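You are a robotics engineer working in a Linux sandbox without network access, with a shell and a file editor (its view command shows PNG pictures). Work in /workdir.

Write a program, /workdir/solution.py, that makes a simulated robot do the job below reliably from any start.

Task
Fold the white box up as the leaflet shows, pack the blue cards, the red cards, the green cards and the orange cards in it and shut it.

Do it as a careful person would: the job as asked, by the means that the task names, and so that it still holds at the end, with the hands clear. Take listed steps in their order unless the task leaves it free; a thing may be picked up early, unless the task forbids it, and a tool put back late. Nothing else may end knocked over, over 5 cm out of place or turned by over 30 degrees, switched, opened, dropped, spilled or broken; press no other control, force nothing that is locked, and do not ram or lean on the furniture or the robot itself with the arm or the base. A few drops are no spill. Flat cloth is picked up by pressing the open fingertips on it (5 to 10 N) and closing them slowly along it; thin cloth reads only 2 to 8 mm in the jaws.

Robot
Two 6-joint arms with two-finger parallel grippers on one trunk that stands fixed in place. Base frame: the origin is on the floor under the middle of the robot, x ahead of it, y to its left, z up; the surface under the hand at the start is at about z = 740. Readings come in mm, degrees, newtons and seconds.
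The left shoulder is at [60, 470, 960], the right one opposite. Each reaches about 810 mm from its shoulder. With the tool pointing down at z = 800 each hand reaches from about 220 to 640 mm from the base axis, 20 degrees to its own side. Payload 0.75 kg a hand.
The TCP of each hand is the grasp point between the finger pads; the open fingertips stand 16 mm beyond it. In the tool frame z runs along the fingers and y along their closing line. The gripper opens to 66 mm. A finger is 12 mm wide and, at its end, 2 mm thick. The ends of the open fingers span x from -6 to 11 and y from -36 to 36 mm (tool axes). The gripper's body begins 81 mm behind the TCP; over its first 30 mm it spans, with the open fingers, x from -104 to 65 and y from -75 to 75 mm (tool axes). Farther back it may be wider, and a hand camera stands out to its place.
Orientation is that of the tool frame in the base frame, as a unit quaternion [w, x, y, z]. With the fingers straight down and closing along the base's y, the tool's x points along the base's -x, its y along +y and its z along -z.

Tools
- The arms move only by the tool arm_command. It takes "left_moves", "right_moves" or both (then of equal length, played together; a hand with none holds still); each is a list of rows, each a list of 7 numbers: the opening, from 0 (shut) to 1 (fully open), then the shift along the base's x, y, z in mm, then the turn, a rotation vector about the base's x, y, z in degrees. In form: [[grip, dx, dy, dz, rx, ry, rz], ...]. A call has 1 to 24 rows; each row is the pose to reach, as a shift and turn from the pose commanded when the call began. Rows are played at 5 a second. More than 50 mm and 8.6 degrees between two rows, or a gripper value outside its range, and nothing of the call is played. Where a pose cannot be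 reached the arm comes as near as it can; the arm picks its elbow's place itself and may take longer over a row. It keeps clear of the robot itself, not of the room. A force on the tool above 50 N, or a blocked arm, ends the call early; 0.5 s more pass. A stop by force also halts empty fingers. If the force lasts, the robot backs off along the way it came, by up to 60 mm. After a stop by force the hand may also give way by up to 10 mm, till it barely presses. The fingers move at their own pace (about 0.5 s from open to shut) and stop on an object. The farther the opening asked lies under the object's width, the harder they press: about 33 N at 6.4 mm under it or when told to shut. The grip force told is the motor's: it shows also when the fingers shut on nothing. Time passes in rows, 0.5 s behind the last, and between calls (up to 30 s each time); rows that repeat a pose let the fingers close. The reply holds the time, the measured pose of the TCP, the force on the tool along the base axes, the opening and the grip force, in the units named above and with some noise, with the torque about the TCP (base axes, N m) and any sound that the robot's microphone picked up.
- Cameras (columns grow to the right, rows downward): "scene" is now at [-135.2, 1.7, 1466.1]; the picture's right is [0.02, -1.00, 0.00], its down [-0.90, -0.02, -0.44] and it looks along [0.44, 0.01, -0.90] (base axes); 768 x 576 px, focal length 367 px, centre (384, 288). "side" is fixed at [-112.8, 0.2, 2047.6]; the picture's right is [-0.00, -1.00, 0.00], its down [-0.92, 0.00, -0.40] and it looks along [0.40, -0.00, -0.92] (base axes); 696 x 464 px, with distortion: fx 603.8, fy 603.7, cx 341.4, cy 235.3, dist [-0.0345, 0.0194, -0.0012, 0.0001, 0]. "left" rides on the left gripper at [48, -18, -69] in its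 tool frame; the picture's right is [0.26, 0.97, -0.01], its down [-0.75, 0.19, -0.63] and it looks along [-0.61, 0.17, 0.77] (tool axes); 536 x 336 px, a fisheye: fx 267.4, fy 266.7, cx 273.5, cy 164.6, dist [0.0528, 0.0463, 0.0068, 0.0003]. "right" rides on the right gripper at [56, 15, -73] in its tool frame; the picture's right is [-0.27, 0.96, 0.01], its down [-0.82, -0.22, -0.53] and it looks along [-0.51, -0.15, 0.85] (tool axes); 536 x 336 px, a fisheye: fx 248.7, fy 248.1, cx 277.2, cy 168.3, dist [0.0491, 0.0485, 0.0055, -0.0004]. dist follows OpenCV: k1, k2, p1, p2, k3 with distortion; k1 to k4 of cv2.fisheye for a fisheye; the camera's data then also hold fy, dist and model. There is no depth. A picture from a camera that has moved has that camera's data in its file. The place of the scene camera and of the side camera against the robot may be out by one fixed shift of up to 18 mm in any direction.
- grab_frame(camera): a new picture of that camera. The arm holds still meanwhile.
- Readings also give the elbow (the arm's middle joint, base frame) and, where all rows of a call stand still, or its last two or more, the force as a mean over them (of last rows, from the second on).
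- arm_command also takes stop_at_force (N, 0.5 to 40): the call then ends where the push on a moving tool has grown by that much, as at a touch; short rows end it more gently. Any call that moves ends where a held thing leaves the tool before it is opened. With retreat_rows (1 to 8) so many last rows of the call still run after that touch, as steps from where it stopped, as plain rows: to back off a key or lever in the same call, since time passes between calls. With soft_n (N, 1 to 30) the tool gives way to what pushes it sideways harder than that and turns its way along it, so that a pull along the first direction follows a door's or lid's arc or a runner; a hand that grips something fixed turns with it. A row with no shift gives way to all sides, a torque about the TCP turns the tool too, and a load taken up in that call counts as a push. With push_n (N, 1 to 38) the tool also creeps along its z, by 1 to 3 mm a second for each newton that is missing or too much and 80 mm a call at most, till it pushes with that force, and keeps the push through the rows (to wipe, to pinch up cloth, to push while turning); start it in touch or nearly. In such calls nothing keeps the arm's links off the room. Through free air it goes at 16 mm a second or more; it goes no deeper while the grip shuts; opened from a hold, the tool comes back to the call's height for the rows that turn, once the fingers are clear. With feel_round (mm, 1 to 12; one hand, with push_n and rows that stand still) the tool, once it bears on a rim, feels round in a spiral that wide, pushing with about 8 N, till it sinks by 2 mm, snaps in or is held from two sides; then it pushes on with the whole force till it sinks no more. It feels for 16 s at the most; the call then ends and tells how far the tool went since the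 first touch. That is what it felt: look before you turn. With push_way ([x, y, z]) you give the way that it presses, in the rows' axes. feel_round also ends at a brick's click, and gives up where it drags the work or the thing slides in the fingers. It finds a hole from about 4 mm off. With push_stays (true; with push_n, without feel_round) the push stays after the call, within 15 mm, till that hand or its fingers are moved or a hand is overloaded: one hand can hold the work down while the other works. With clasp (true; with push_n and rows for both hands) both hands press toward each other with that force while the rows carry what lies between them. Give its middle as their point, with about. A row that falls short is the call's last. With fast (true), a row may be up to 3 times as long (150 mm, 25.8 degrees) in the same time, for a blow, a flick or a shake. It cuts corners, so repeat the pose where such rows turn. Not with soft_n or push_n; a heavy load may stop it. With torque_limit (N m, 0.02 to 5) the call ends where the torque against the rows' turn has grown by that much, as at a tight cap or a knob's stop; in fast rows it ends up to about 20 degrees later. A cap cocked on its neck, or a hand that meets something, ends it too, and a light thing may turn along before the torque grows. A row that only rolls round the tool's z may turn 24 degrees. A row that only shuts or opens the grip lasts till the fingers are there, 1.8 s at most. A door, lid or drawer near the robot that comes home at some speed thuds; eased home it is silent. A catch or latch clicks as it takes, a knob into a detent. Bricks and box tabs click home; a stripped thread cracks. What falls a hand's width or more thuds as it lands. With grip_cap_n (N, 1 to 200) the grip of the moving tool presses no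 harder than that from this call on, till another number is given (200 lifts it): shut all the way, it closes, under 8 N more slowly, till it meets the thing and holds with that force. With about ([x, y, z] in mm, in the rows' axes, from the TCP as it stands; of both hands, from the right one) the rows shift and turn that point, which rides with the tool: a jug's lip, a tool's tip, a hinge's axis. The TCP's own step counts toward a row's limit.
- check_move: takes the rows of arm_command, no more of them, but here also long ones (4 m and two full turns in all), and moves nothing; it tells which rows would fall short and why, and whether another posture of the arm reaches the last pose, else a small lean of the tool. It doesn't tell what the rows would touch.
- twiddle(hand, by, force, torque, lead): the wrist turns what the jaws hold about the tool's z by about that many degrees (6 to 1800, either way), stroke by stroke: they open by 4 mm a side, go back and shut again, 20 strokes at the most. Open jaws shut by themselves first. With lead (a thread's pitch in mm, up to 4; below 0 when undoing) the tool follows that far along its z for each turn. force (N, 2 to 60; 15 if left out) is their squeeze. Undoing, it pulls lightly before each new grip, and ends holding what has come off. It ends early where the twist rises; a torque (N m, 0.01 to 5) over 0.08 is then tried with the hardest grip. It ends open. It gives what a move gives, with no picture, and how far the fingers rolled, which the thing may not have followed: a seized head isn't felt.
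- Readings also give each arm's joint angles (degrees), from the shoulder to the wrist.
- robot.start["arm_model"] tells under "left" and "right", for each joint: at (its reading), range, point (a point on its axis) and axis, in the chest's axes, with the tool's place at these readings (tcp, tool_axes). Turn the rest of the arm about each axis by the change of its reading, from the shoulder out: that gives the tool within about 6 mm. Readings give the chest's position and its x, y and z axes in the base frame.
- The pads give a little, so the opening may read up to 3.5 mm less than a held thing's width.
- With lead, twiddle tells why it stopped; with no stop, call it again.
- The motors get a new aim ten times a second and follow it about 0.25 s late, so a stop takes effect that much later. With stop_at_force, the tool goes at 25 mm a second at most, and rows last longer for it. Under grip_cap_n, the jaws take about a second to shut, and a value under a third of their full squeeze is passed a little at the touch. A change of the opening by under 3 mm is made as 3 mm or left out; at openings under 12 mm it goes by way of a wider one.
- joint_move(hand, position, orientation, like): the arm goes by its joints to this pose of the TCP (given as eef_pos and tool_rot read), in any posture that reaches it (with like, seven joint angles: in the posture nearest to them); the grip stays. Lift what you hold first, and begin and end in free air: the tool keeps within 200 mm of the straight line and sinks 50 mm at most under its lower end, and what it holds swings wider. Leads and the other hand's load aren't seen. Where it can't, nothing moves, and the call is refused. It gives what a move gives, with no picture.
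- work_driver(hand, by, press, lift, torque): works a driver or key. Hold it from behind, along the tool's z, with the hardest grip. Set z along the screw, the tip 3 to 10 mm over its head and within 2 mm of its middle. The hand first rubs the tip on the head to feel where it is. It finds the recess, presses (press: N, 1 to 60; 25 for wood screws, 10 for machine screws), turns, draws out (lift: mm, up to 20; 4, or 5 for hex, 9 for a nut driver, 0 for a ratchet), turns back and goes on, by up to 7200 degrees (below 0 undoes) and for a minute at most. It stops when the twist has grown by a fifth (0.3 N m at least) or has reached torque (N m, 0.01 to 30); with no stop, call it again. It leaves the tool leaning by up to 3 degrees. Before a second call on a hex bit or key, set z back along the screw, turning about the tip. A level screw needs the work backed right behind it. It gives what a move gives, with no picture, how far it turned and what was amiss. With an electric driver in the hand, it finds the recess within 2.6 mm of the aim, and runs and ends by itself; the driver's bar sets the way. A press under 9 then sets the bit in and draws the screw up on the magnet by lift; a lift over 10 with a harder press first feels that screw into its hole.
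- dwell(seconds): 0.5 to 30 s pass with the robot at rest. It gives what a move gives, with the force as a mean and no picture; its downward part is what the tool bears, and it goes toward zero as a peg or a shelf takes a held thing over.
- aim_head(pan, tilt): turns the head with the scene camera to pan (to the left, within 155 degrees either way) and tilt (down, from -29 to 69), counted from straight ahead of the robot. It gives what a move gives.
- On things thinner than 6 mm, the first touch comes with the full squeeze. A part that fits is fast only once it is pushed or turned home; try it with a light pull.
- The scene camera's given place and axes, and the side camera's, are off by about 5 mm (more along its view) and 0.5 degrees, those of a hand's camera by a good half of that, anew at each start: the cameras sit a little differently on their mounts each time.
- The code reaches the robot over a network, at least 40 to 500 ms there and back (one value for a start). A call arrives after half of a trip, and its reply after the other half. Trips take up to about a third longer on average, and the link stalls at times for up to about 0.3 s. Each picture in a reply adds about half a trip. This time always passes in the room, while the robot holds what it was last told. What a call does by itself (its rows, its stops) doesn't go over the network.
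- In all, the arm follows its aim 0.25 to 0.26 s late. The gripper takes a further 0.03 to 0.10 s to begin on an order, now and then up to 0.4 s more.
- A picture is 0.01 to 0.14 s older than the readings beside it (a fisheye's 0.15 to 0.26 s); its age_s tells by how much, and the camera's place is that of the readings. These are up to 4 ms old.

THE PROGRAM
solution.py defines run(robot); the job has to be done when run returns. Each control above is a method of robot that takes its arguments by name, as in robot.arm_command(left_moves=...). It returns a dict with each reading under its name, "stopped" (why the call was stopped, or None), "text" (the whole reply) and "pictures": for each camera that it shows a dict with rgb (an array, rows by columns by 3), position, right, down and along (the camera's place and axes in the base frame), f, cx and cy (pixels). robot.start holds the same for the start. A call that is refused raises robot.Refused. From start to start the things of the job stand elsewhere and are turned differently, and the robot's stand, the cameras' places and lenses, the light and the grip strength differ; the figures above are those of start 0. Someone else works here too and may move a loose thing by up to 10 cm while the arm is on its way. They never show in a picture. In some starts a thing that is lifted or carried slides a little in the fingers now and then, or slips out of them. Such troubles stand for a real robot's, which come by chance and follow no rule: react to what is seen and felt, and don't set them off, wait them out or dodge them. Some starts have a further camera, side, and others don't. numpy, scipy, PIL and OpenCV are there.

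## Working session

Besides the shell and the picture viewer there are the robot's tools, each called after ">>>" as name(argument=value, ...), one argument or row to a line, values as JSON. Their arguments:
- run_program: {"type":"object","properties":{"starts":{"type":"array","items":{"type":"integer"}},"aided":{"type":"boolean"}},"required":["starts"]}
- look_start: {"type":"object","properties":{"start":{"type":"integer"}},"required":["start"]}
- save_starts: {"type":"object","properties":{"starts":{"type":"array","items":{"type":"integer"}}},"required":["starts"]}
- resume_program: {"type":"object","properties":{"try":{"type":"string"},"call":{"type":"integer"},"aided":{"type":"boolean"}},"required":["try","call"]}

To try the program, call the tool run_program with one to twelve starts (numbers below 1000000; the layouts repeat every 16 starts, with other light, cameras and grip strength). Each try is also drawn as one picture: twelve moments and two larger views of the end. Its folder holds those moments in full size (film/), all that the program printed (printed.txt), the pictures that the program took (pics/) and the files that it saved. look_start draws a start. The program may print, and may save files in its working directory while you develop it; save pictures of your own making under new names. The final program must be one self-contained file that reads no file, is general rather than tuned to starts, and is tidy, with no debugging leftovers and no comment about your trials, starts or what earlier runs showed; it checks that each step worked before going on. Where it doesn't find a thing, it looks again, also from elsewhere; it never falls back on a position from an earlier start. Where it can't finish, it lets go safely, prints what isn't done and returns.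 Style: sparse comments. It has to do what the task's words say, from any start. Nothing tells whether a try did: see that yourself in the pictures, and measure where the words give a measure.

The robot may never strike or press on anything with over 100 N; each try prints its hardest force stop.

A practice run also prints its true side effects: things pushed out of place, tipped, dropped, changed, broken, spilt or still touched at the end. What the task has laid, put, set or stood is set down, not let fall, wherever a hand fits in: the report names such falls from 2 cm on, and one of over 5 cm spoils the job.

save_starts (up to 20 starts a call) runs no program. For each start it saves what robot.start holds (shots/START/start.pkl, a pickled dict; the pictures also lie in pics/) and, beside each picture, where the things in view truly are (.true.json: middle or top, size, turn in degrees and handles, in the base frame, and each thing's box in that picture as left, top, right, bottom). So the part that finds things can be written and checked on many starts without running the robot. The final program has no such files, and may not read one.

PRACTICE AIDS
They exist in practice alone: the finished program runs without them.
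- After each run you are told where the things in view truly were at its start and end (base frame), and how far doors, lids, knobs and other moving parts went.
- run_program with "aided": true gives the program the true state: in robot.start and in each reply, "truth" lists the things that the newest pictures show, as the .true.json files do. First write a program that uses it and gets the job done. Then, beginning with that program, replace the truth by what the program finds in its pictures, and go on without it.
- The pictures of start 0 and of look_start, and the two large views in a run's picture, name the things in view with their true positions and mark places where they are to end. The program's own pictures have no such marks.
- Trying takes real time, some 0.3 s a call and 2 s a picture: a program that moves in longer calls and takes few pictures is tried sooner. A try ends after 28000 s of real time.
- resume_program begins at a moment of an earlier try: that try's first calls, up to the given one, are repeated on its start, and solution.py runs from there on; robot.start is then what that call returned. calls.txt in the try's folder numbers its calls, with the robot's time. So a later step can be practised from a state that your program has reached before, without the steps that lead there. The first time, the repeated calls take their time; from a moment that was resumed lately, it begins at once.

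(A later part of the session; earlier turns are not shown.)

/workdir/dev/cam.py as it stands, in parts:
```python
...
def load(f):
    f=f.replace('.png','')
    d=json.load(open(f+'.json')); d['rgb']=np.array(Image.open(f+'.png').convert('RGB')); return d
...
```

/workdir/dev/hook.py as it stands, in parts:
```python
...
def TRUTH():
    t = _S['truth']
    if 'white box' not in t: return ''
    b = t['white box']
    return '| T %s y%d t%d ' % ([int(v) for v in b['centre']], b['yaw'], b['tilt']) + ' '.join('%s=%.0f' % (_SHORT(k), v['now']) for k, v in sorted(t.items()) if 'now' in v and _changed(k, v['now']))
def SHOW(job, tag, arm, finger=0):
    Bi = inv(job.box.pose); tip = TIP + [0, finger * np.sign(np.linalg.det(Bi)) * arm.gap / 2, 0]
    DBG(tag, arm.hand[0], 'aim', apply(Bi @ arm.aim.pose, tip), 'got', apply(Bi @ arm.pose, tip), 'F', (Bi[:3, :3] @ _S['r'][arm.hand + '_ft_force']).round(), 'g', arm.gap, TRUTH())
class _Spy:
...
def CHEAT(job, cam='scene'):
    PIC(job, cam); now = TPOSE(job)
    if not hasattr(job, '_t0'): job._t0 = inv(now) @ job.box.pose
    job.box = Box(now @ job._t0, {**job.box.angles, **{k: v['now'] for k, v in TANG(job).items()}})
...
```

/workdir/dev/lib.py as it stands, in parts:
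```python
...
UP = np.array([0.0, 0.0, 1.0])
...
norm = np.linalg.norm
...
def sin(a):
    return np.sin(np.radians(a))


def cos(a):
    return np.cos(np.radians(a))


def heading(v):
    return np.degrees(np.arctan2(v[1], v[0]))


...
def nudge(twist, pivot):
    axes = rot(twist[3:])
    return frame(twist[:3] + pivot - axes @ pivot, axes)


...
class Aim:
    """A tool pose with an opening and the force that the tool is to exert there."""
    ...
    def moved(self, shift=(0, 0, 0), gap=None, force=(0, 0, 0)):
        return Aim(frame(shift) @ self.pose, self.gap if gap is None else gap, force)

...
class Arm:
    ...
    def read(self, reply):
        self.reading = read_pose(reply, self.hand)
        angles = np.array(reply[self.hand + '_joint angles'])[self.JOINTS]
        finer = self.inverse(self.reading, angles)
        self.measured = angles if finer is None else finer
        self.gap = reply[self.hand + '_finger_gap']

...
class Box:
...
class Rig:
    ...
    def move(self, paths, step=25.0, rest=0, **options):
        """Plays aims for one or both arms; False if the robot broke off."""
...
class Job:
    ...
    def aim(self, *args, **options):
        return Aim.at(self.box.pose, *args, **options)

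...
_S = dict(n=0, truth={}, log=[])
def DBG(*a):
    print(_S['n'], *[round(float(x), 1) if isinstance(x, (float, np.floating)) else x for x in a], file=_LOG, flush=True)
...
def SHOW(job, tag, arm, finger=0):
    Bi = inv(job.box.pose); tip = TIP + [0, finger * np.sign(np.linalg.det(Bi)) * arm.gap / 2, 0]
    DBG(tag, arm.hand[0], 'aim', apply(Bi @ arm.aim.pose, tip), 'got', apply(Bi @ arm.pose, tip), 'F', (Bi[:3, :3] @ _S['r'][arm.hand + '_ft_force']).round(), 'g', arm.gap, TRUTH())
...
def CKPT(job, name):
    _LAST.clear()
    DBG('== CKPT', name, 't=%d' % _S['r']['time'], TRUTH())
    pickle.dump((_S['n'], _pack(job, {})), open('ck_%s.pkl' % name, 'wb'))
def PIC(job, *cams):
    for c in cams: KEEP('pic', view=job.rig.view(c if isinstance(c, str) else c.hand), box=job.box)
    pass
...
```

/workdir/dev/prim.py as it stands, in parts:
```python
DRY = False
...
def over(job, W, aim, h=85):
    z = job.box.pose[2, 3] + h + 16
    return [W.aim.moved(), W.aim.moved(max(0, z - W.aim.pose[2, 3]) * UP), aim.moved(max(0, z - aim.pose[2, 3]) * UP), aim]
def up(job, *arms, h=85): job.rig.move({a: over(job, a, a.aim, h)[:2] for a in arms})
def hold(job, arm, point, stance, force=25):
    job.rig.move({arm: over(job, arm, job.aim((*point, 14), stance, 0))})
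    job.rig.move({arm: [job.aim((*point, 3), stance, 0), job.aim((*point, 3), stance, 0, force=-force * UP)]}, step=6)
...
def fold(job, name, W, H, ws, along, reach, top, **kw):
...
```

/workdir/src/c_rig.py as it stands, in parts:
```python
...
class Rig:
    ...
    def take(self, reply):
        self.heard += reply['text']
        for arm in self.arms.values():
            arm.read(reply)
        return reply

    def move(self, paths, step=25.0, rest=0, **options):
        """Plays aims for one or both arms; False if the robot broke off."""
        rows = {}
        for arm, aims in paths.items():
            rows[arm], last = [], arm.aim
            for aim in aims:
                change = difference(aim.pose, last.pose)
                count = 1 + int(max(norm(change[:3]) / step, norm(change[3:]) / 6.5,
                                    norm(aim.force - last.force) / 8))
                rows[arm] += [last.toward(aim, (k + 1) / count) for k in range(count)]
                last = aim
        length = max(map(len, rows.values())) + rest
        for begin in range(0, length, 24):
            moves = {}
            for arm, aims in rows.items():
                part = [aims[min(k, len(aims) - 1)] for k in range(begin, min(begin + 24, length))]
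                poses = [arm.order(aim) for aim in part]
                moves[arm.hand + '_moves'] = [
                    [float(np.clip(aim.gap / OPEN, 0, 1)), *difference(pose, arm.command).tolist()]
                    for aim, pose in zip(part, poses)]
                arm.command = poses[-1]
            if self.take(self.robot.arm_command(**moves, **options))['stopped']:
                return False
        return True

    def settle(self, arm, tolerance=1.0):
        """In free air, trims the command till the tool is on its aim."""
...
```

```bash
cd /workdir && ./lg && ./m . 5 300 150-250
```

```text
runs/026_start0 23:15
180 near in l aim [-106.5   25.     4.9] got [-110.    23.4    5.1] F [ 2. -5. 22.] g 2.4 | T [414, -85, 742] y-4 t0 front=47 inner=4 Lbe=84 Lfe=92 Lside=89 Rfe=92 Rside=65 top=32
181 == CKPT ready t=295 | T [414, -85, 742] y-4 t0 front=47 inner=4 Lbe=84 Lfe=92 Lside=89 Rfe=92 Rside=65 top=32
183 r0 r aim [  80.2 -115.    64.8] got [  82.  -116.3   66.1] F [-9. -4.  1.] g 63.6 | T [414, -85, 742] y-4 t0 front=54 top=34
185 r0 r aim [ 80.2 -88.   75.8] got [ 82.7 -90.9  78.3] F [-10.  -5.   2.] g 63.6 | T [414, -85, 742] y-4 t0 front=69 top=41
187 r50 r aim [ 80.2 -56.3  73. ] got [ 82.5 -59.5  73.6] F [-10.  -8.   1.] g 63.6 | T [414, -85, 742] y-4 t0 front=90 Rbe=92 Rfe=105 top=44
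189 r68 r aim [ 80.  -52.5  66.6] got [ 82.4 -54.   68.6] F [-10.  -7.   5.] g 63.9 | T [414, -85, 742] y-4 t0 inner=7 Rfe=113 top=52
191 in r aim [ 48.2 -50.5  66.6] got [ 52.3 -53.3  68.4] F [11.  3.  0.] g 63.6 | T [414, -85, 742] y-4 t0 front=88 Rfe=92 Rside=86 top=56
193 r88 r aim [ 48.2 -47.6  55.5] got [ 51.7 -47.9  57.8] F [-3. -5.  7.] g 63.6 | T [414, -85, 742] y-4 t0 front=90 inner=11 Rfe=95 top=73
195 sw1 r aim [ 69.9 -47.6  55.6] got [ 62.2 -43.2  55.9] F [-12.  -6.   4.] g 64.2 | T [414, -85, 742] y-4 t0 Rfe=97 top=76
197 sw2 r aim [ 75.9 -47.5  54.5] got [ 71.1 -44.4  55.4] F [5. 4. 1.] g 64.2 | T [414, -85, 742] y-4 t0 top=75
199 sw3 r aim [ 65.  -49.6  53.6] got [ 71.1 -52.7  57.3] F [ 7.  2. -0.] g 63.9 | T [414, -85, 742] y-4 t0 front=87 Rfe=94 top=73
201 sw4 r aim [ 50.  -49.3  53.8] got [ 57.8 -54.1  57.4] F [8. 2. 1.] g 40.5 | T [414, -85, 742] y-4 t0 front=85 top=75
201 == CKPT level t=315 | T [414, -85, 742] y-4 t0 front=85 inner=11 Lbe=84 Lfe=92 Lside=89 Rbe=92 Rfe=93 Rside=86 top=75
203 roll105 r aim [ 50.  -50.2  44. ] got [ 57.6 -53.4  45.6] F [ 1. -1.  8.] g 38.4 | T [414, -85, 742] y-4 t0 inner=16 Rside=90 top=92
205 roll120 r aim [ 50.  -52.3  36.7] got [ 57.5 -54.8  40.4] F [-0.  2.  9.] g 36.3 | T [414, -85, 742] y-4 t0 inner=31 Lfe=89 Rfe=90 top=89
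207 roll135 r aim [ 50.  -56.4  30.5] got [ 56.8 -58.2  34.6] F [-0.  1.  7.] g 31.5 | T [414, -86, 742] y-4 t0 front=87 inner=48
209 roll150 r aim [ 50.  -61.5  26.1] got [ 56.1 -62.1  30.3] F [-2.  0.  5.] g 26.1 | T [413, -87, 742] y-5 t0 top=96
211 roll165 r aim [ 50.  -67.7  23.6] got [ 55.6 -67.1  28.3] F [-3. -1.  4.] g 18.9 | T [413, -87, 742] y-5 t0 front=89 inner=59
213 roll180 r aim [ 50.  -70.4  23. ] got [ 55.6 -69.2  28. ] F [-4. -6.  3.] g 16.2 | T [413, -87, 742] y-5 t0 inner=65
215 open r aim [ 50.  -63.2  23. ] got [ 54.3 -59.6  28.6] F [-5. -3.  4.] g 30.6 | T [413, -87, 742] y-5 t0 inner=51 top=92
218 == CKPT front t=331 | T [409, -98, 780] y-5 t10 back=3 front=86 inner=48 Lbe=84 Lfe=89 Lside=88 Rbe=92 Rfe=89 Rside=88 top=80
```

View /workdir/pics/a.png

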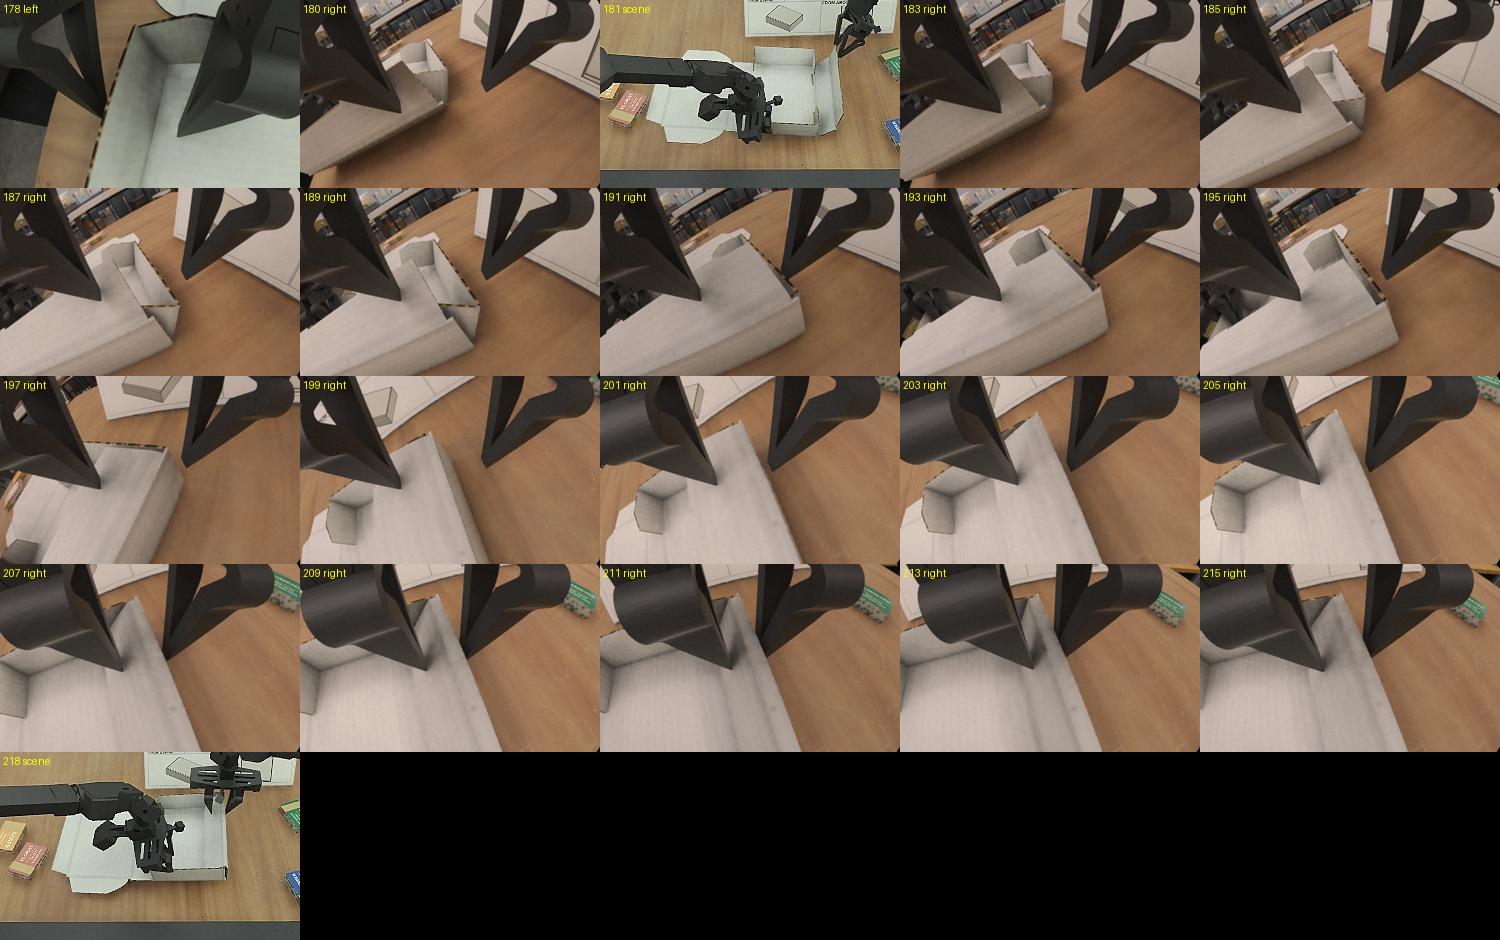

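```bash
cd /workdir
cat > dev/e14.py <<'E'
def main(job, resumed):
    rig = job.rig; L, F = job.lid_arm, job.front_arm; f = 1
    def roof(a, u, gap, ws, T, dv=0, Fu=0):
        r, t = np.array([0, sin(a), cos(a)]), np.array([0, cos(a), -sin(a)])
        return job.aim(np.array([u, np.interp(a, (90, 180), (-82.5, -76)) + dv, 51]) + 33 * r - 1.5 * t, ws, gap, f, T * t + [Fu, 0, 0])
    rig.move({F: [roof(a, u, gap, (0, lv, 0), T) for a, u, gap, lv, T in ((105, 50, 39, -22, 8), (120, 45, 37, -18, 9), (135, 40, 34, -10, 7))]}, step=5); PIC(job, F); SHOW(job, 'roll', F, f)
    rig.move({F: [job.aim((20, -84, 6), (0, 0, 0), 36, -1, -3 * UP)]}, step=5); PIC(job, F); SHOW(job, 'low', F, -1)
    for g in (28, 22, 16, 10, 0):
        rig.move({F: [job.aim((20, -84 + 5 * (g == 0), 6), (0, 0, 0), g, -1)]}, step=3, rest=2); PIC(job, F); SHOW(job, g, F, -1); DBG(_S['r'][F.hand + '_finger_force'])
    CKPT(job, 'pinched')
    rig.move({F: [job.aim((20, -88, 8), (0, 0, 0), 60, -1)]}, rest=3); PIC(job, F); SHOW(job, 'open', F, f)
    up(job, F)
    rig.move({L: [L.aim.moved(), L.aim.moved(gap=40)]}, rest=3)
    up(job, L); PIC(job, 'scene'); CKPT(job, 'front')
E
./build e14 026:level && ./dry
```

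```text
resume runs/026_start0 call 201Traceback (most recent call last):
  File "/workdir/./dry", line 49, in <module>
    main(job,RESUME[0]); print('dry ok: %d moves, %d s'%(rig.robot.n,rig.robot.t))
    ~~~~^^^^^^^^^^^^^^^
  File "solution.py", line 857, in main
    rig.move({F: [job.aim((20, -84 + 5 * (g == 0), 6), (0, 0, 0), g, -1)]}, step=3, rest=2); PIC(job, F); SHOW(job, g, F, -1); DBG(_S['r'][F.hand + '_finger_force'])
                                                                                                                                   ~~^^^^^
KeyError: 'r'
```

>>> resume_program(
  try="026_start0",
  call=201,
  aided=true,
)

```text
start 0: the program ran to its end; ended at 337 s after 20 calls; force stops 0; side effects: none; picture: runs/027_start0/film.png
truly, at the start (base frame, mm): white box middle [396.0, -119.0, 742.0], turned -13.0 degrees; blue cards middle [296.0, -354.0, 750.0], turned 15.0 degrees; white box inside top [396.0, -117.0, 743.0], turned -13.0 degrees; red cards middle [373.0, 264.0, 750.0], turned -36.0 degrees; green cards middle [515.0, -391.0, 750.0], turned -160.0 degrees; orange cards middle [445.0, 348.0, 750.0], turned 169.0 degrees; white box right front ear middle [498.0, -254.0, 742.0], turned to -0.0 degrees (shut 90.0, open 0.0); white box wall top middle [365.0, -250.0, 742.0], turned to -0.0 degrees (shut 90.0, open 0.0); white box inner wall middle [358.0, -276.0, 742.0], turned to -0.0 degrees (shut 90.0, open 0.0); white box front wall middle [371.0, -222.0, 742.0], turned to -0.0 degrees (shut 90.0, open 0.0); white box left lid wing middle [327.0, 114.0, 742.0], turned to 0.0 degrees (shut 90.0, open 0.0); white box left back ear middle [293.0, 14.0, 742.0], turned to 0.0 degrees (shut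 90.0, open 0.0); white box right side middle [523.0, -149.0, 742.0], turned to 0.0 degrees (shut 90.0, open 0.0); white box lid middle [444.0, 83.0, 742.0], turned to 0.0 degrees (shut 90.0, open 0.0); white box back wall middle [420.0, -16.0, 742.0], turned to -0.0 degrees (shut 90.0, open 0.0); white box lid flap middle [466.0, 177.0, 742.0], turned to 0.0 degrees (shut 90.0, open 0.0)
truly, at the end (base frame, mm): white box middle [423.0, -100.0, 742.0], turned -3.0 degrees; blue cards middle [296.0, -354.0, 750.0], turned 15.0 degrees; white box inside top [423.0, -98.0, 743.0], turned -3.0 degrees; red cards middle [374.0, 286.0, 750.0], turned -19.0 degrees; green cards middle [515.0, -391.0, 750.0], turned -160.0 degrees; orange cards middle [445.0, 348.0, 750.0], turned 169.0 degrees; white box inner wall middle [418.0, -191.0, 796.0], turned to 57.6 degrees (shut 90.0, open 0.0); white box wall top middle [417.0, -213.0, 782.0], turned to 48.8 degrees (shut 90.0, open 0.0); white box front wall middle [418.0, -198.0, 760.0], turned to 48.4 degrees (shut 90.0, open 0.0); white box right front ear middle [504.0, -184.0, 774.0], turned to 86.4 degrees (shut 90.0, open 0.0); white box left side middle [310.0, -94.0, 766.0], turned to 73.4 degrees (shut 90.0, open 0.0); white box left back ear middle [341.0, -14.0, 773.0], turned to 83.7 degrees (shut 90.0, open 0.0); white box left front ear middle [334.0, -175.0, 774.0], turned to 86.6 degrees (shut 90.0, open 0.0); white box right side middle [537.0, -106.0, 766.0], turned to 73.6 degrees (shut 90.0, open 0.0); white box right back ear middle [514.0, -27.0, 773.0], turned to 91.8 degrees (shut 90.0, open 0.0); white box back wall middle [429.0, 6.0, 742.0], turned to -0.0 degrees (shut 90.0, open 0.0)
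truly, parts that move: white box right front ear turns from 90 (shut) to 0 (open) degrees: -0 at the start, -0 to 112.6 on the way, 86.4 at the end; white box wall top turns from 90 (shut) to 0 (open) degrees: -0 at the start, -0 to 95.6 on the way, 48.8 at the end; white box inner wall turns from 90 (shut) to 0 (open) degrees: -0 at the start, -0 to 109.5 on the way, 57.6 at the end; white box front wall turns from 90 (shut) to 0 (open) degrees: -0 at the start, -0 to 90.6 on the way, 48.4 at the end; white box left lid wing turns from 90 (shut) to 0 (open) degrees: 0 at the start, 0 to 0.1 on the way, 0.1 at the end; white box left back ear turns from 90 (shut) to 0 (open) degrees: 0 at the start, 0 to 91.1 on the way, 83.7 at the end; white box right side turns from 90 (shut) to 0 (open) degrees: 0 at the start, 0 to 90.4 on the way, 73.6 at the end; white box lid turns from 90 (shut) to 0 (open) degrees: 0 at the start, 0 to 0 on the way, 0 at the end
```

```bash
cd /workdir && ./lg && ./m . 3 400 150-250
```

```text
runs/027_start0 23:17
203 roll r aim [ 40.  -54.8  28.7] got [ 55.4 -59.4  35.8] F [3. 3. 7.] g 34.2 | T [413, -87, 742] y-5 t0 front=87 inner=46 Lbe=84 Lfe=89 Lside=90 Rbe=92 Rfe=89 Rside=90 top=87
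205 low r aim [ 20.  -84.1   6. ] got [ 24.7 -84.3   7.5] F [ 1. -1.  4.] g 36.3 | T [413, -86, 742] y-4 t0 front=88 inner=50 top=95
206   !! stopped in row 4 (right hand): the held thing left the tool; the commanded pose is now the measured one ['stopped in row 4 (right hand): the held thing left the tool; the commanded pose is now the measured one']
207 28 r aim [ 20.  -83.8   6. ] got [ 24.3 -84.1   6.1] F [ 0.  0. -2.] g 27.6 | T [413, -86, 743] y-4 t0 inner=62
207 3.6
209 22 r aim [ 20.  -85.3   6. ] got [ 24.5 -83.4   5.3] F [ 4.  4. -0.] g 24.6 | T [413, -86, 742] y-4 t0 inner=67
209 13.2
211 16 r aim [ 20.  -85.4   6. ] got [ 25.3 -82.9   5.2] F [4. 4. 0.] g 18.9 | T [413, -86, 742] y-4 t0 inner=89 Rside=88 top=79
211 15.4
213 10 r aim [ 20.  -84.2   6. ] got [ 25.9 -82.6   5.2] F [ 3.  3. -1.] g 10.5 | T [413, -85, 742] y-4 t0 front=90 inner=108 top=70
213 3.5
215 0 r aim [ 20.  -83.2   6. ] got [ 26.1 -82.3   5.1] F [3. 2. 0.] g 8.4 | T [414, -85, 742] y-4 t0 
215 23.5
215 == CKPT pinched t=329 | T [414, -85, 742] y-4 t0 front=90 inner=110 Lbe=84 Lfe=90 Lside=90 Rbe=92 Rfe=90 Rside=88 top=71
217 open r aim [ 20.  -28.2   8. ] got [ 23.1 -28.7   2.2] F [-6. -7.  3.] g 59.7 | T [414, -85, 742] y-4 t0 
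221 == CKPT front t=336 | T [423, -100, 742] y-3 t0 front=48 inner=58 Lbe=84 Lfe=87 Lside=73 Rbe=92 Rfe=86 Rside=74 top=49
```

View /workdir/pics/a.png

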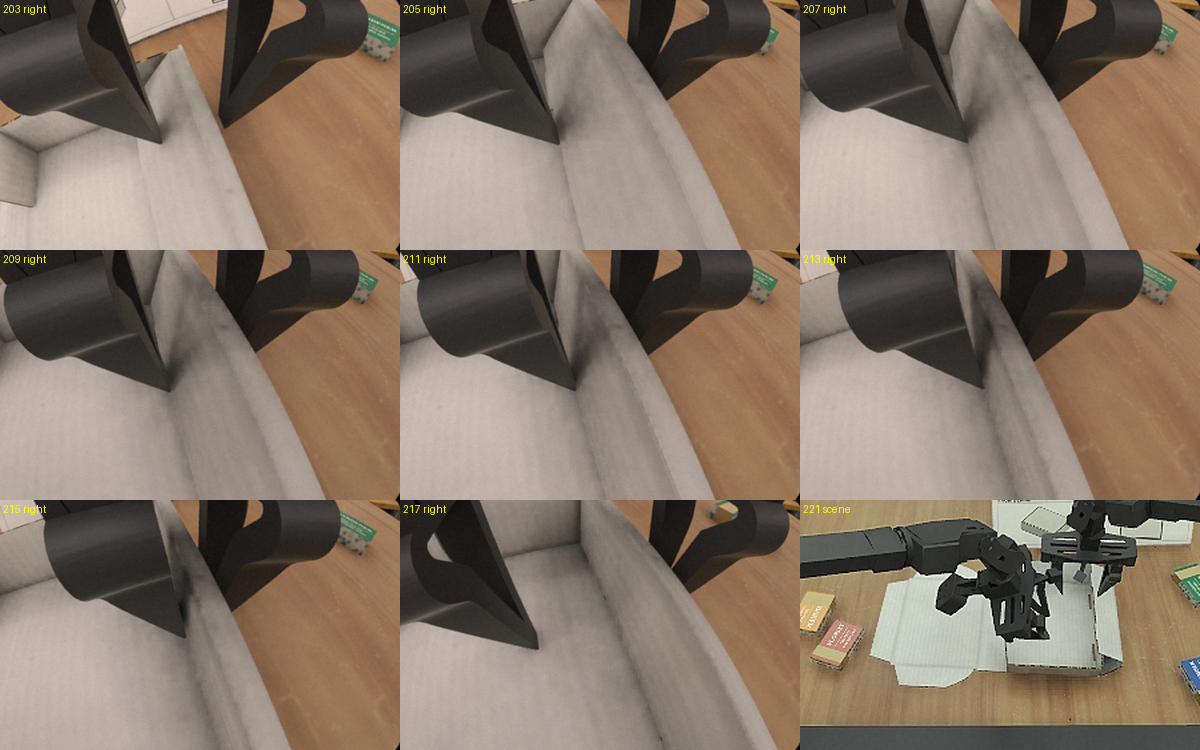

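```bash
cd /workdir && python3 - <<'E'
s=open('src/c_rig.py').read()
s=s.replace("""            if self.take(self.robot.arm_command(**moves, **options))['stopped']:
                return False
""","""            if self.take(self.robot.arm_command(**moves, **options))['stopped']:
                for arm in rows:
                    arm.command = arm.reading
                return False
""")
open('src/c_rig.py','w').write(s)
s=open('dev/hook.py').read()
s=s.replace("'g', arm.gap, TRUTH())","'g', arm.gap, '%dN' % _S['r'][arm.hand + '_finger_force'], TRUTH())")
open('dev/hook.py','w').write(s)
E
cat > dev/e15.py <<'E'
def main(job, resumed):
    rig = job.rig; L, F = job.lid_arm, job.front_arm; f = 1
    at = lambda z, g, T=0: job.aim((24, -78, z), (0, 0, 0), g, 0, -T * UP)
    rig.move({F: [at(6, 14), at(6, 14), at(30, 14)]}, step=6); PIC(job, F); SHOW(job, 'up', F)
    rig.move({F: [at(30, 5)]}, rest=3); SHOW(job, 'shut', F)
    for z, T in ((28, 8), (26, 16), (23, 22), (20, 28)):
        rig.move({F: [at(z, 5, T)]}, rest=2); SHOW(job, T, F)
    rig.move({F: [at(22, 5), at(22, 40)]}, rest=3); PIC(job, F); SHOW(job, 'open', F)
    up(job, F)
    rig.move({L: [L.aim.moved(), L.aim.moved(gap=40)]}, rest=3)
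    up(job, L); CHEAT(job); CKPT(job, 'front')
E
./build e15 027:pinched && ./dry
```

```text
resume runs/027_start0 call 215
dry ok: 10 moves, 17 s
```

>>> resume_program(
  try="027_start0",
  call=215,
  aided=true,
)

```text
start 0: the program ran to its end; ended at 346 s after 13 calls; force stops 0; side effects: none; picture: runs/028_start0/film.png
truly, at the start (base frame, mm): white box middle [396.0, -119.0, 742.0], turned -13.0 degrees; blue cards middle [296.0, -354.0, 750.0], turned 15.0 degrees; white box inside top [396.0, -117.0, 743.0], turned -13.0 degrees; red cards middle [373.0, 264.0, 750.0], turned -36.0 degrees; green cards middle [515.0, -391.0, 750.0], turned -160.0 degrees; orange cards middle [445.0, 348.0, 750.0], turned 169.0 degrees; white box right front ear middle [498.0, -254.0, 742.0], turned to -0.0 degrees (shut 90.0, open 0.0); white box wall top middle [365.0, -250.0, 742.0], turned to -0.0 degrees (shut 90.0, open 0.0); white box inner wall middle [358.0, -276.0, 742.0], turned to -0.0 degrees (shut 90.0, open 0.0); white box front wall middle [371.0, -222.0, 742.0], turned to -0.0 degrees (shut 90.0, open 0.0); white box left lid wing middle [327.0, 114.0, 742.0], turned to 0.0 degrees (shut 90.0, open 0.0); white box left back ear middle [293.0, 14.0, 742.0], turned to 0.0 degrees (shut 90.0, open 0.0); white box right side middle [523.0, -149.0, 742.0], turned to 0.0 degrees (shut 90.0, open 0.0); white box lid middle [444.0, 83.0, 742.0], turned to 0.0 degrees (shut 90.0, open 0.0); white box back wall middle [420.0, -16.0, 742.0], turned to -0.0 degrees (shut 90.0, open 0.0); white box lid flap middle [466.0, 177.0, 742.0], turned to 0.0 degrees (shut 90.0, open 0.0)
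truly, at the end (base frame, mm): white box middle [423.0, -101.0, 742.0], turned -3.0 degrees; blue cards middle [296.0, -354.0, 750.0], turned 15.0 degrees; white box inside top [423.0, -99.0, 743.0], turned -3.0 degrees; red cards middle [374.0, 286.0, 750.0], turned -19.0 degrees; green cards middle [515.0, -391.0, 750.0], turned -160.0 degrees; orange cards middle [445.0, 348.0, 750.0], turned 169.0 degrees; white box wall top middle [419.0, -179.0, 792.0], turned to 79.1 degrees (shut 90.0, open 0.0); white box inner wall middle [419.0, -175.0, 768.0], turned to 99.9 degrees (shut 90.0, open 0.0); white box front wall middle [419.0, -182.0, 767.0], turned to 89.5 degrees (shut 90.0, open 0.0); white box left front ear middle [341.0, -174.0, 767.0], turned to 89.6 degrees (shut 90.0, open 0.0); white box left side middle [317.0, -94.0, 767.0], turned to 89.5 degrees (shut 90.0, open 0.0); white box left back ear middle [349.0, -15.0, 767.0], turned to 83.7 degrees (shut 90.0, open 0.0); white box right side middle [530.0, -107.0, 767.0], turned to 88.8 degrees (shut 90.0, open 0.0); white box right back ear middle [507.0, -28.0, 767.0], turned to 91.8 degrees (shut 90.0, open 0.0); white box back wall middle [430.0, 6.0, 742.0], turned to -0.0 degrees (shut 90.0, open 0.0); white box left lid wing middle [315.0, 117.0, 742.0], turned to 0.3 degrees (shut 90.0, open 0.0)
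truly, parts that move: white box right front ear turns from 90 (shut) to 0 (open) degrees: -0 at the start, -0 to -0 on the way, -0 at the end; white box wall top turns from 90 (shut) to 0 (open) degrees: -0 at the start, -0 to 95.6 on the way, 79.1 at the end; white box inner wall turns from 90 (shut) to 0 (open) degrees: -0 at the start, -0 to 110 on the way, 99.9 at the end; white box front wall turns from 90 (shut) to 0 (open) degrees: -0 at the start, -0 to 90.5 on the way, 89.5 at the end; white box left lid wing turns from 90 (shut) to 0 (open) degrees: 0 at the start, 0 to 0.3 on the way, 0.3 at the end; white box left back ear turns from 90 (shut) to 0 (open) degrees: 0 at the start, 0 to 83.7 on the way, 83.7 at the end; white box right side turns from 90 (shut) to 0 (open) degrees: 0 at the start, 0 to 90.4 on the way, 88.8 at the end; white box lid turns from 90 (shut) to 0 (open) degrees: 0 at the start, 0 to 0 on the way, 0 at the end
```

```bash
cd /workdir && ./lg
```

```text
runs/028_start0 23:19
217 up r aim [ 24. -78.  30.] got [ 26.3 -77.8  22.7] F [ 0.  0. -4.] g 14.4 0N | T [414, -85, 742] y-4 t0 front=90 inner=109 Lbe=84 Lfe=90 Lside=90 Rbe=92 Rside=88 top=70
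218 shut r aim [ 24. -78.  30.] got [ 26.4 -78.1  23.5] F [-1.  0.  1.] g 8.4 23N | T [414, -86, 742] y-4 t0 
219 8 r aim [ 24. -78.  28.] got [ 26.3 -78.2  23.1] F [-4. -3.  6.] g 8.4 23N | T [414, -86, 742] y-4 t0 
220 16 r aim [ 24. -78.  26.] got [ 26.5 -78.2  22.9] F [-8. -5. 23.] g 8.4 23N | T [414, -86, 742] y-4 t0 top=71
221 22 r aim [ 24. -78.  23.] got [ 26.9 -78.2  21.7] F [-4. -3. 30.] g 8.4 23N | T [414, -86, 742] y-4 t0 inner=101 top=79
222   !! None ['heard: click, click']
222 28 r aim [ 24. -78.  20.] got [ 27.1 -77.8  21. ] F [-6. -5. 36.] g 8.4 23N | T [414, -86, 742] y-4 t0 
224 open r aim [ 24. -78.  22.] got [ 28.2 -76.9  19.9] F [1. 1. 0.] g 40.5 0N | T [415, -86, 742] y-4 t0 
228 == CKPT front t=346 | T [423, -101, 742] y-3 t0 front=90 inner=100 Lbe=84 Lfe=90 Lside=90 Rbe=92 Rside=89 top=79
```

```bash
cd /workdir
python3 -c "
import pickle
L=pickle.load(open('runs/027_start0/log.pkl','rb'))[0]
for n,name,kw,r in L:
    if name=='arm_command': print(n,r['left_eef_pos'],r['left_ft_force'],r['right_eef_pos'],r['right_finger_gap'],r['right_finger_force'],len(kw.get('right_moves',[])),[round(x[0]*66) for x in kw.get('right_moves',[])])
print([r['text'] for n,_,_,r in L if n==206][0][:400]); print([list(r) for n,_,_,r in L if n==206])
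"
```

```text
202 [311.9, -43.3, 763.6] [-1.4, -1.6, 25.0] [466.5, -171.9, 789.5] 34.2 2.9 6 [40, 39, 38, 37, 36, 34]
204 [312.0, -43.1, 763.6] [-0.7, -1.1, 21.6] [438.0, -157.3, 764.9] 36.3 2.0 6 [34, 35, 35, 35, 36, 36]
206 [312.0, -43.1, 763.9] [0.3, -0.6, 4.1] [437.1, -161.4, 763.5] 27.6 3.6 4 [32, 28, 28, 28]
208 [312.1, -43.2, 763.9] [0.7, -2.1, 0.3] [437.3, -162.3, 762.7] 24.6 13.2 3 [22, 22, 22]
210 [312.2, -43.2, 763.9] [-0.3, -1.8, 0.1] [437.9, -164.7, 762.6] 18.9 15.4 3 [16, 16, 16]
212 [312.3, -43.3, 764.0] [0.9, -1.8, -0.2] [438.1, -168.6, 762.6] 10.5 3.5 3 [10, 10, 10]
214 [312.4, -43.4, 764.0] [1.1, -2.6, 0.1] [438.2, -169.3, 762.5] 8.4 23.5 3 [0, 0, 0]
216 [312.6, -43.4, 764.1] [0.0, -2.3, 0.0] [436.7, -149.5, 759.8] 59.7 0.1 4 [60, 60, 60, 60]
218 [312.6, -43.4, 764.1] [1.4, -2.6, 0.0] [435.8, -148.3, 835.2] 60.0 0.0 5 [60, 60, 60, 60, 60]
219 [323.8, -62.4, 793.4] [0.9, -1.9, -2.6] [436.3, -148.1, 836.1] 60.0 0.1 0 []
220 [324.8, -67.5, 887.6] [0.1, 0.1, -4.3] [436.3, -148.1, 836.1] 60.0 0.1 0 []
time: 322.8
left_eef_pos: [312.0, -43.1, 763.9]
left_tool_rot: [-0.152, -0.682, 0.7, -0.143]
left_ft_force: [0.3, -0.6, 4.1]
left_mean force: [-1.73, 0.4, 23.09]
left_wrist_torque: [0.16, 0.01, 0.0]
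left_finger_gap: 2.4
left_finger_force: 14.0
left_joint angles: [59.4, 46.6, 0.0, 79.5, 22.5, 35.5, 131.5]
left_elbow: [191.9, 247.1, 1123.1]
right_eef_pos: [437.1, -161.4, 763.5]
right_tool_rot: [0.0,
[['stopped', 'text', 'time', 'left_eef_pos', 'left_tool_rot', 'left_ft_force', 'left_mean force', 'left_wrist_torque', 'left_finger_gap', 'left_finger_force', 'left_joint angles', 'left_elbow', 'right_eef_pos', 'right_tool_rot', 'right_ft_force', 'right_mean force', 'right_wrist_torque', 'right_finger_gap', 'right_finger_force', 'right_joint angles', 'right_elbow', "right joints allow a turn about the tool's z of", 'chest position', 'chest axes', 'head pan, tilt', 'stopped in row 4 (right hand)', 'truth', 'pictures']]
```

```bash
cd /workdir
cat > dev/e16.py <<'E'
def main(job, resumed):
    rig = job.rig; L, F = job.lid_arm, job.front_arm
    if resumed == 'front':
        for a in (L, F):
            if DRY: break
            SHOW(job, 'before', a)
            x, y, z, w = Rotation.from_matrix(a.command[:3, :3]).as_quat()
            rig.take(rig.robot.joint_move(hand=a.hand, position=a.command[:3, 3].tolist(), orientation=[w, x, y, z], like=_S['r'][a.hand + '_joint angles']))
            SHOW(job, 'after', a); DBG(_S['r']['time'])
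            rig.move({a: [a.aim.moved(20 * UP)]}); SHOW(job, 'moved', a)
        rig.move({L: [job.aim((-60, 150, 100), (0, 22, 30), 24), job.aim((140, 260, 90), (0, 24, -90), 24)]})
        hold(job, F, (-45, 205), (-15, -30, -30))
        fold(job, 'far wing', L, F, (6, 28, -90), 18, 41.9, 172)
        up(job, F, L); PIC(job, L, F); CHEAT(job); CKPT(job, 'farwing')
        rig.move({F: [job.aim((-130, 170, 90), (-6, -30, 90), 24)], L: [job.aim((55, 230, 90), (0, 28, 30), 0)]})
        hold(job, L, (55, 230), (0, 28, 30))
        fold(job, 'near wing', F, L, (-6, -30, 90), 3, 41.9, 172)
        up(job, F, L); PIC(job, L, F); CHEAT(job); CKPT(job, 'nearwing')
        rig.move({L: [job.aim((-20, 300, 90), (0, 10, 0), 64)], F: [job.aim((-40, 180, 90), (-20, -35, 0), 0)]})
        hold(job, F, (-20, 200), (-20, -35, 0))
        fold(job, 'flap', L, F, (0, 10, 0), -20, 41, 172, N=24)
        up(job, F, L); PIC(job, L, F); CHEAT(job); CKPT(job, 'flap')
E
./build e16 028:front && ./dry
```

```text
resume runs/028_start0 call 228
5 ['l'] main:12>fold:1>lift:5 {'reach': 578, 'lim': 7}
6 ['l', 'r'] main:12>fold:1>lift:7 {'lim': 6}
8 ['l', 'r'] main:12>fold:1>lift:12 {'reach': 578, 'lim': 6}
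9 ['l'] main:12>fold:6 {'lim': 7}
22 ['l', 'r'] main:18 {'hands': 11}
24 ['r'] main:19>hold:2 {'low': 29}
26 ['l', 'r'] main:20>fold:1>lift:7 {'hands': 1, 'low': 29}
27 ['l'] main:20>fold:1>lift:11 {'hands': 4}
28 ['l', 'r'] main:20>fold:1>lift:12 {'low': 29}
29 ['l'] main:20>fold:6 {'hands': 1}
30 ['l'] main:20>fold:7 {'hands': 1}
31 ['l', 'r'] main:21>up:0 {'hands': 15, 'low': 29}
dry ok: 31 moves, 86 s
```

```bash
cd /workdir && sed -i 's/(-40, 180, 90), (-20, -35, 0)/(-40, 130, 90), (-15, -30, 0)/; s/hold(job, F, (-20, 200), (-20, -35, 0))/hold(job, F, (-20, 150), (-15, -30, 0))/' dev/e16.py && ./build e16 028:front && ./dry
```

```text
resume runs/028_start0 call 228
5 ['l'] main:12>fold:1>lift:5 {'reach': 578, 'lim': 7}
6 ['l', 'r'] main:12>fold:1>lift:7 {'lim': 6}
8 ['l', 'r'] main:12>fold:1>lift:12 {'reach': 578, 'lim': 6}
9 ['l'] main:12>fold:6 {'lim': 7}
22 ['l', 'r'] main:18 {'hands': 17}
dry ok: 31 moves, 86 s
```

>>> resume_program(
  try="028_start0",
  call=228,
  aided=true,
)

```text
start 0: the program ran to its end; ended at 394 s after 24 calls; force stops 0; side effects: cardbox lid is still touched; cardbox left dust is still touched; picture: runs/029_start0/film.png
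truly, at the start (base frame, mm): white box middle [396.0, -119.0, 742.0], turned -13.0 degrees; blue cards middle [296.0, -354.0, 750.0], turned 15.0 degrees; white box inside top [396.0, -117.0, 743.0], turned -13.0 degrees; red cards middle [373.0, 264.0, 750.0], turned -36.0 degrees; green cards middle [515.0, -391.0, 750.0], turned -160.0 degrees; orange cards middle [445.0, 348.0, 750.0], turned 169.0 degrees; white box right front ear middle [498.0, -254.0, 742.0], turned to -0.0 degrees (shut 90.0, open 0.0); white box wall top middle [365.0, -250.0, 742.0], turned to -0.0 degrees (shut 90.0, open 0.0); white box inner wall middle [358.0, -276.0, 742.0], turned to -0.0 degrees (shut 90.0, open 0.0); white box front wall middle [371.0, -222.0, 742.0], turned to -0.0 degrees (shut 90.0, open 0.0); white box left lid wing middle [327.0, 114.0, 742.0], turned to 0.0 degrees (shut 90.0, open 0.0); white box left back ear middle [293.0, 14.0, 742.0], turned to 0.0 degrees (shut 90.0, open 0.0); white box right side middle [523.0, -149.0, 742.0], turned to 0.0 degrees (shut 90.0, open 0.0); white box lid middle [444.0, 83.0, 742.0], turned to 0.0 degrees (shut 90.0, open 0.0); white box back wall middle [420.0, -16.0, 742.0], turned to -0.0 degrees (shut 90.0, open 0.0); white box lid flap middle [466.0, 177.0, 742.0], turned to 0.0 degrees (shut 90.0, open 0.0)
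truly, at the end (base frame, mm): white box middle [425.0, -101.0, 742.0], turned -3.0 degrees; blue cards middle [296.0, -354.0, 750.0], turned 15.0 degrees; white box inside top [425.0, -99.0, 743.0], turned -3.0 degrees; red cards middle [374.0, 286.0, 750.0], turned -19.0 degrees; green cards middle [515.0, -391.0, 750.0], turned -160.0 degrees; orange cards middle [445.0, 348.0, 750.0], turned 169.0 degrees; white box left lid wing middle [315.0, 115.0, 742.0], turned to 0.3 degrees (shut 90.0, open 0.0); white box right lid wing middle [538.0, 104.0, 761.0], turned to 89.1 degrees (shut 90.0, open 0.0); white box lid middle [436.0, 106.0, 742.0], turned to 0.0 degrees (shut 90.0, open 0.0); white box lid flap middle [441.0, 202.0, 742.0], turned to 0.1 degrees (shut 90.0, open 0.0); white box left back ear middle [350.0, -16.0, 767.0], turned to 83.7 degrees (shut 90.0, open 0.0); white box back wall middle [430.0, 5.0, 742.0], turned to -0.0 degrees (shut 90.0, open 0.0); white box right back ear middle [508.0, -28.0, 767.0], turned to 91.8 degrees (shut 90.0, open 0.0); white box left side middle [318.0, -95.0, 767.0], turned to 89.4 degrees (shut 90.0, open 0.0); white box right side middle [532.0, -107.0, 767.0], turned to 88.8 degrees (shut 90.0, open 0.0); white box inner wall middle [421.0, -176.0, 768.0], turned to 99.9 degrees (shut 90.0, open 0.0)
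truly, parts that move: white box right front ear turns from 90 (shut) to 0 (open) degrees: -0 at the start, -0 to -0 on the way, -0 at the end; white box wall top turns from 90 (shut) to 0 (open) degrees: -0 at the start, -0 to 79.6 on the way, 79.1 at the end; white box inner wall turns from 90 (shut) to 0 (open) degrees: -0 at the start, -0 to 110 on the way, 99.9 at the end; white box front wall turns from 90 (shut) to 0 (open) degrees: -0 at the start, -0 to 90.5 on the way, 89.5 at the end; white box left lid wing turns from 90 (shut) to 0 (open) degrees: 0 at the start, 0 to 0.3 on the way, 0.3 at the end; white box left back ear turns from 90 (shut) to 0 (open) degrees: 0 at the start, 0 to 83.7 on the way, 83.7 at the end; white box right side turns from 90 (shut) to 0 (open) degrees: 0 at the start, 0 to 88.8 on the way, 88.8 at the end; white box lid turns from 90 (shut) to 0 (open) degrees: 0 at the start, 0 to 0 on the way, 0 at the end
EXC
```

```bash
cd /workdir && ./lg && ./m . 3 400 150-350
```

```text
runs/029_start0 23:22
228 before l aim [-114.2   43.4   87.5] got [-100.    18.6  129.2] F [-1.  0. -4.] g 40.2 0N | T [423, -101, 742] y-3 t0 front=90 inner=100 Lbe=84 Lfe=90 Lside=90 Rbe=92 Rside=89 top=79
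229 after l aim [-114.2   43.4   87.5] got [-110.2   35.4  106.2] F [ 1. -4.  1.] g 40.2 0N | T [423, -101, 742] y-3 t0 
229 347.3
230 moved l aim [-114.2   43.2  107.5] got [-114.6   42.3  107.9] F [ 0. -1. -4.] g 40.2 0N | T [423, -101, 742] y-3 t0 
230 before r aim [ 12.8 -63.8  84.7] got [ 15.3 -64.4  78.6] F [-0. -0. -4.] g 40.5 0N | T [423, -101, 742] y-3 t0 
231 after r aim [ 12.8 -63.8  84.7] got [ 14.5 -63.3  86.1] F [ 2.  2. -3.] g 40.5 0N | T [423, -101, 742] y-3 t0 
231 349.0
232 moved r aim [ 12.8 -63.9 104.7] got [ 13.9 -63.7 105.2] F [-0.  0. -3.] g 40.5 0N | T [423, -101, 742] y-3 t0 
238 in l aim [144.9 225.    2.2] got [141.9 224.5   4.4] F [32. -5. -1.] g 66.0 7N | T [424, -100, 742] y-3 t0 
239 lifted l aim [138.2 225.   26.5] got [135.  226.4  26.2] F [26. -5.  4.] g 66.0 7N | T [424, -100, 742] y-3 t0 Rwing=33
240 off l aim [149.7 225.    2.3] got [150.7 225.6   4.2] F [-7.  3.  9.] g 63.6 0N | T [424, -100, 742] y-3 t0 Rwing=12
241 folded l aim [ 74.2 225.    9.3] got [ 73.9 224.4  10.3] F [0. 1. 9.] g 25.2 0N | T [424, -100, 742] y-3 t0 Rwing=172
242 back l aim [114.7 225.   33.7] got [112.9 224.1  33.9] F [-11.   4.   2.] g 52.2 0N | T [424, -100, 742] y-3 t0 Rwing=89
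246 == CKPT farwing t=380 | T [424, -100, 742] y-3 t0 Lbe=84 Lside=89 Rbe=92 Rwing=89 Rside=89 top=79
251   !! stopped in row 8 (right hand): the arm was blocked (hand on something outside); the commanded pose is now the measured one ['stops so far: 1', 'stopped in row 8 (right hand): the arm was blocked (hand on something outside); the commanded pose is now the measured one']
251 in r aim [-143.9  210.     2.5] got [-143.2  208.3    1.6] F [-2. -7.  5.] g 63.9 0N | T [425, -101, 742] y-3 t0 Lfe=90
```

View /workdir/pics/a.png

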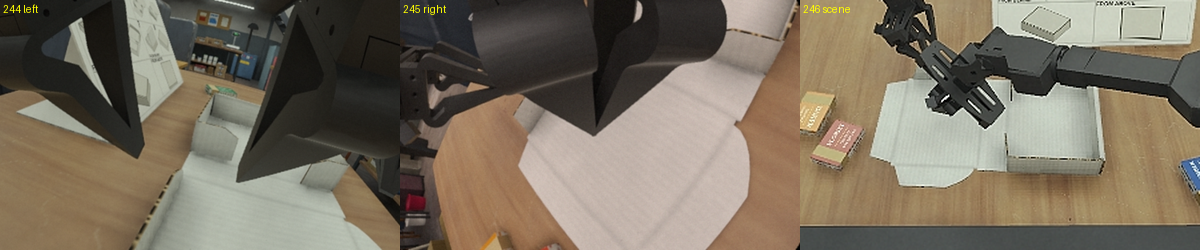

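```bash
cd /workdir && cat > /tmp/t.py <<'E'
import pickle,numpy as np,glob
np.set_printoptions(precision=1,suppress=True,linewidth=200)
for run,ns in (('029',(238,251)),('016',range(40,64))):
  L=pickle.load(open(glob.glob('runs/%s*/log.pkl'%run)[0],'rb'))[0]
  for n,name,kw,r in L:
    if n in ns and 'left_moves' in kw and 'right_moves' in kw and (run=='029' or len(kw['left_moves'])==9):
        for h in('left','right'):
            m=np.array(kw[h+'_moves']); print(run,n,h,np.linalg.norm(m[:,1:4],axis=1),np.linalg.norm(m[:,4:],axis=1),m[-1])
E
python3 /tmp/t.py
```

```text
029 238 left [ 7.4 13.4 19.5 10.2 18.7 34.4 50.4 66.4] [0.5 0.8 1.1 0.7 1.5 3.7 5.9 8.1] [  1.  -55.9 -26.7 -23.9   1.9   5.3  -5.8]
029 238 right [ 0.   0.   0.   0.   0.  28.9 57.8 57.8] [0.  0.  0.  0.  0.  2.3 4.5 4.5] [  0.   48.4 -31.4  -3.7  -0.5  -1.   -4.4]
029 251 left [ 0.   0.   0.   0.   0.  21.2 42.1 42.1] [0.  0.  0.  0.  0.  3.1 6.1 6.1] [  0.  -37.  -10.3 -17.2   1.6   4.3  -4. ]
029 251 right [  5.2  10.2  15.1  23.2  33.1  55.5  80.3 105.7] [0.2 0.4 0.6 1.3 1.9 3.7 5.8 7.9] [  1.   96.1 -43.2  -8.2   0.2  -2.6  -7.4]
```

```bash
cd /workdir
cat >> dev/prim.py <<'E'
def shift(job, x, y):
    rig = job.rig; F = job.front_arm; B = job.box.pose
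    goal = nudge(np.r_[x - B[0, 3], y - B[1, 3], 0, 0, 0, -heading(B[:, 0])], B[:3, 3]) @ B
    at = lambda pose, gap: Aim.at(pose, (-30, -78.2, 22), (-15, 0, 0), gap)
    rig.move({F: over(job, F, at(B, 40))}); rig.move({F: [at(B, 0)]}, rest=2); SHOW(job, 'tray', F)
    rig.move({F: [at(goal, 0)]}, step=12); rig.move({F: [at(goal, 40)]}, rest=1); up(job, F)
    job.box = Box(goal, job.box.angles)
E
cat > dev/e16.py <<'E'
def main(job, resumed):
    rig = job.rig; L, F = job.lid_arm, job.front_arm
    shift(job, 410, -160); CHEAT(job)
    rig.move({L: [job.aim((0, 330, 90), (-6, 22, -90), 24), job.aim((-130, 250, 90), (-6, 22, -90), 24)], F: [job.aim((55, 150, 90), (0, -28, -30), 0)]})
    hold(job, F, (55, 195), (0, -28, -30))
    fold(job, 'near wing', L, F, (-6, 20, -90), 8, 41.9, 172)
    up(job, F, L); PIC(job, L, F); CHEAT(job); CKPT(job, 'nearwing')
    rig.move({L: [job.aim((-20, 310, 90), (0, 10, 0), 64)], F: [job.aim((0, 120, 90), (-5, -30, 0), 0)]})
    hold(job, F, (0, 150), (-5, -30, 0))
    fold(job, 'flap', L, F, (0, 10, 0), 0, 41, 172, N=24)
    up(job, F, L); PIC(job, L, F); CHEAT(job); CKPT(job, 'flap')
E
./build e16 029:farwing && ./dry
```

```text
resume runs/029_start0 call 246
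7 ['r'] main:4>hold:1 {'lim': 7}
8 ['r'] main:4>hold:2 {'lim': 6}
10 ['l', 'r'] main:5>fold:1>lift:7 {'lim': 6, 'hands': 7}
11 ['l'] main:5>fold:1>lift:11 {'hands': 4}
12 ['l', 'r'] main:5>fold:1>lift:12 {'lim': 6}
15 ['l', 'r'] main:6>up:0 {'lim': 6}
16 ['l', 'r'] main:7 {'hands': 14}
dry ok: 25 moves, 63 s
```

```bash
cd /workdir && sed -i 's/shift(job, 410, -160)/shift(job, 402, -170)/; s/(55, 150, 90), (0, -28, -30)/(70, 130, 90), (0, -32, 0)/; s/(55, 195), (0, -28, -30)/(72, 195), (0, -32, 0)/' dev/e16.py && ./build e16 029:farwing && ./dry
```

```text
resume runs/029_start0 call 246
11 ['l'] main:5>fold:1>lift:11 {'hands': 14}
16 ['l', 'r'] main:7 {'hands': 14}
dry ok: 25 moves, 63 s
```

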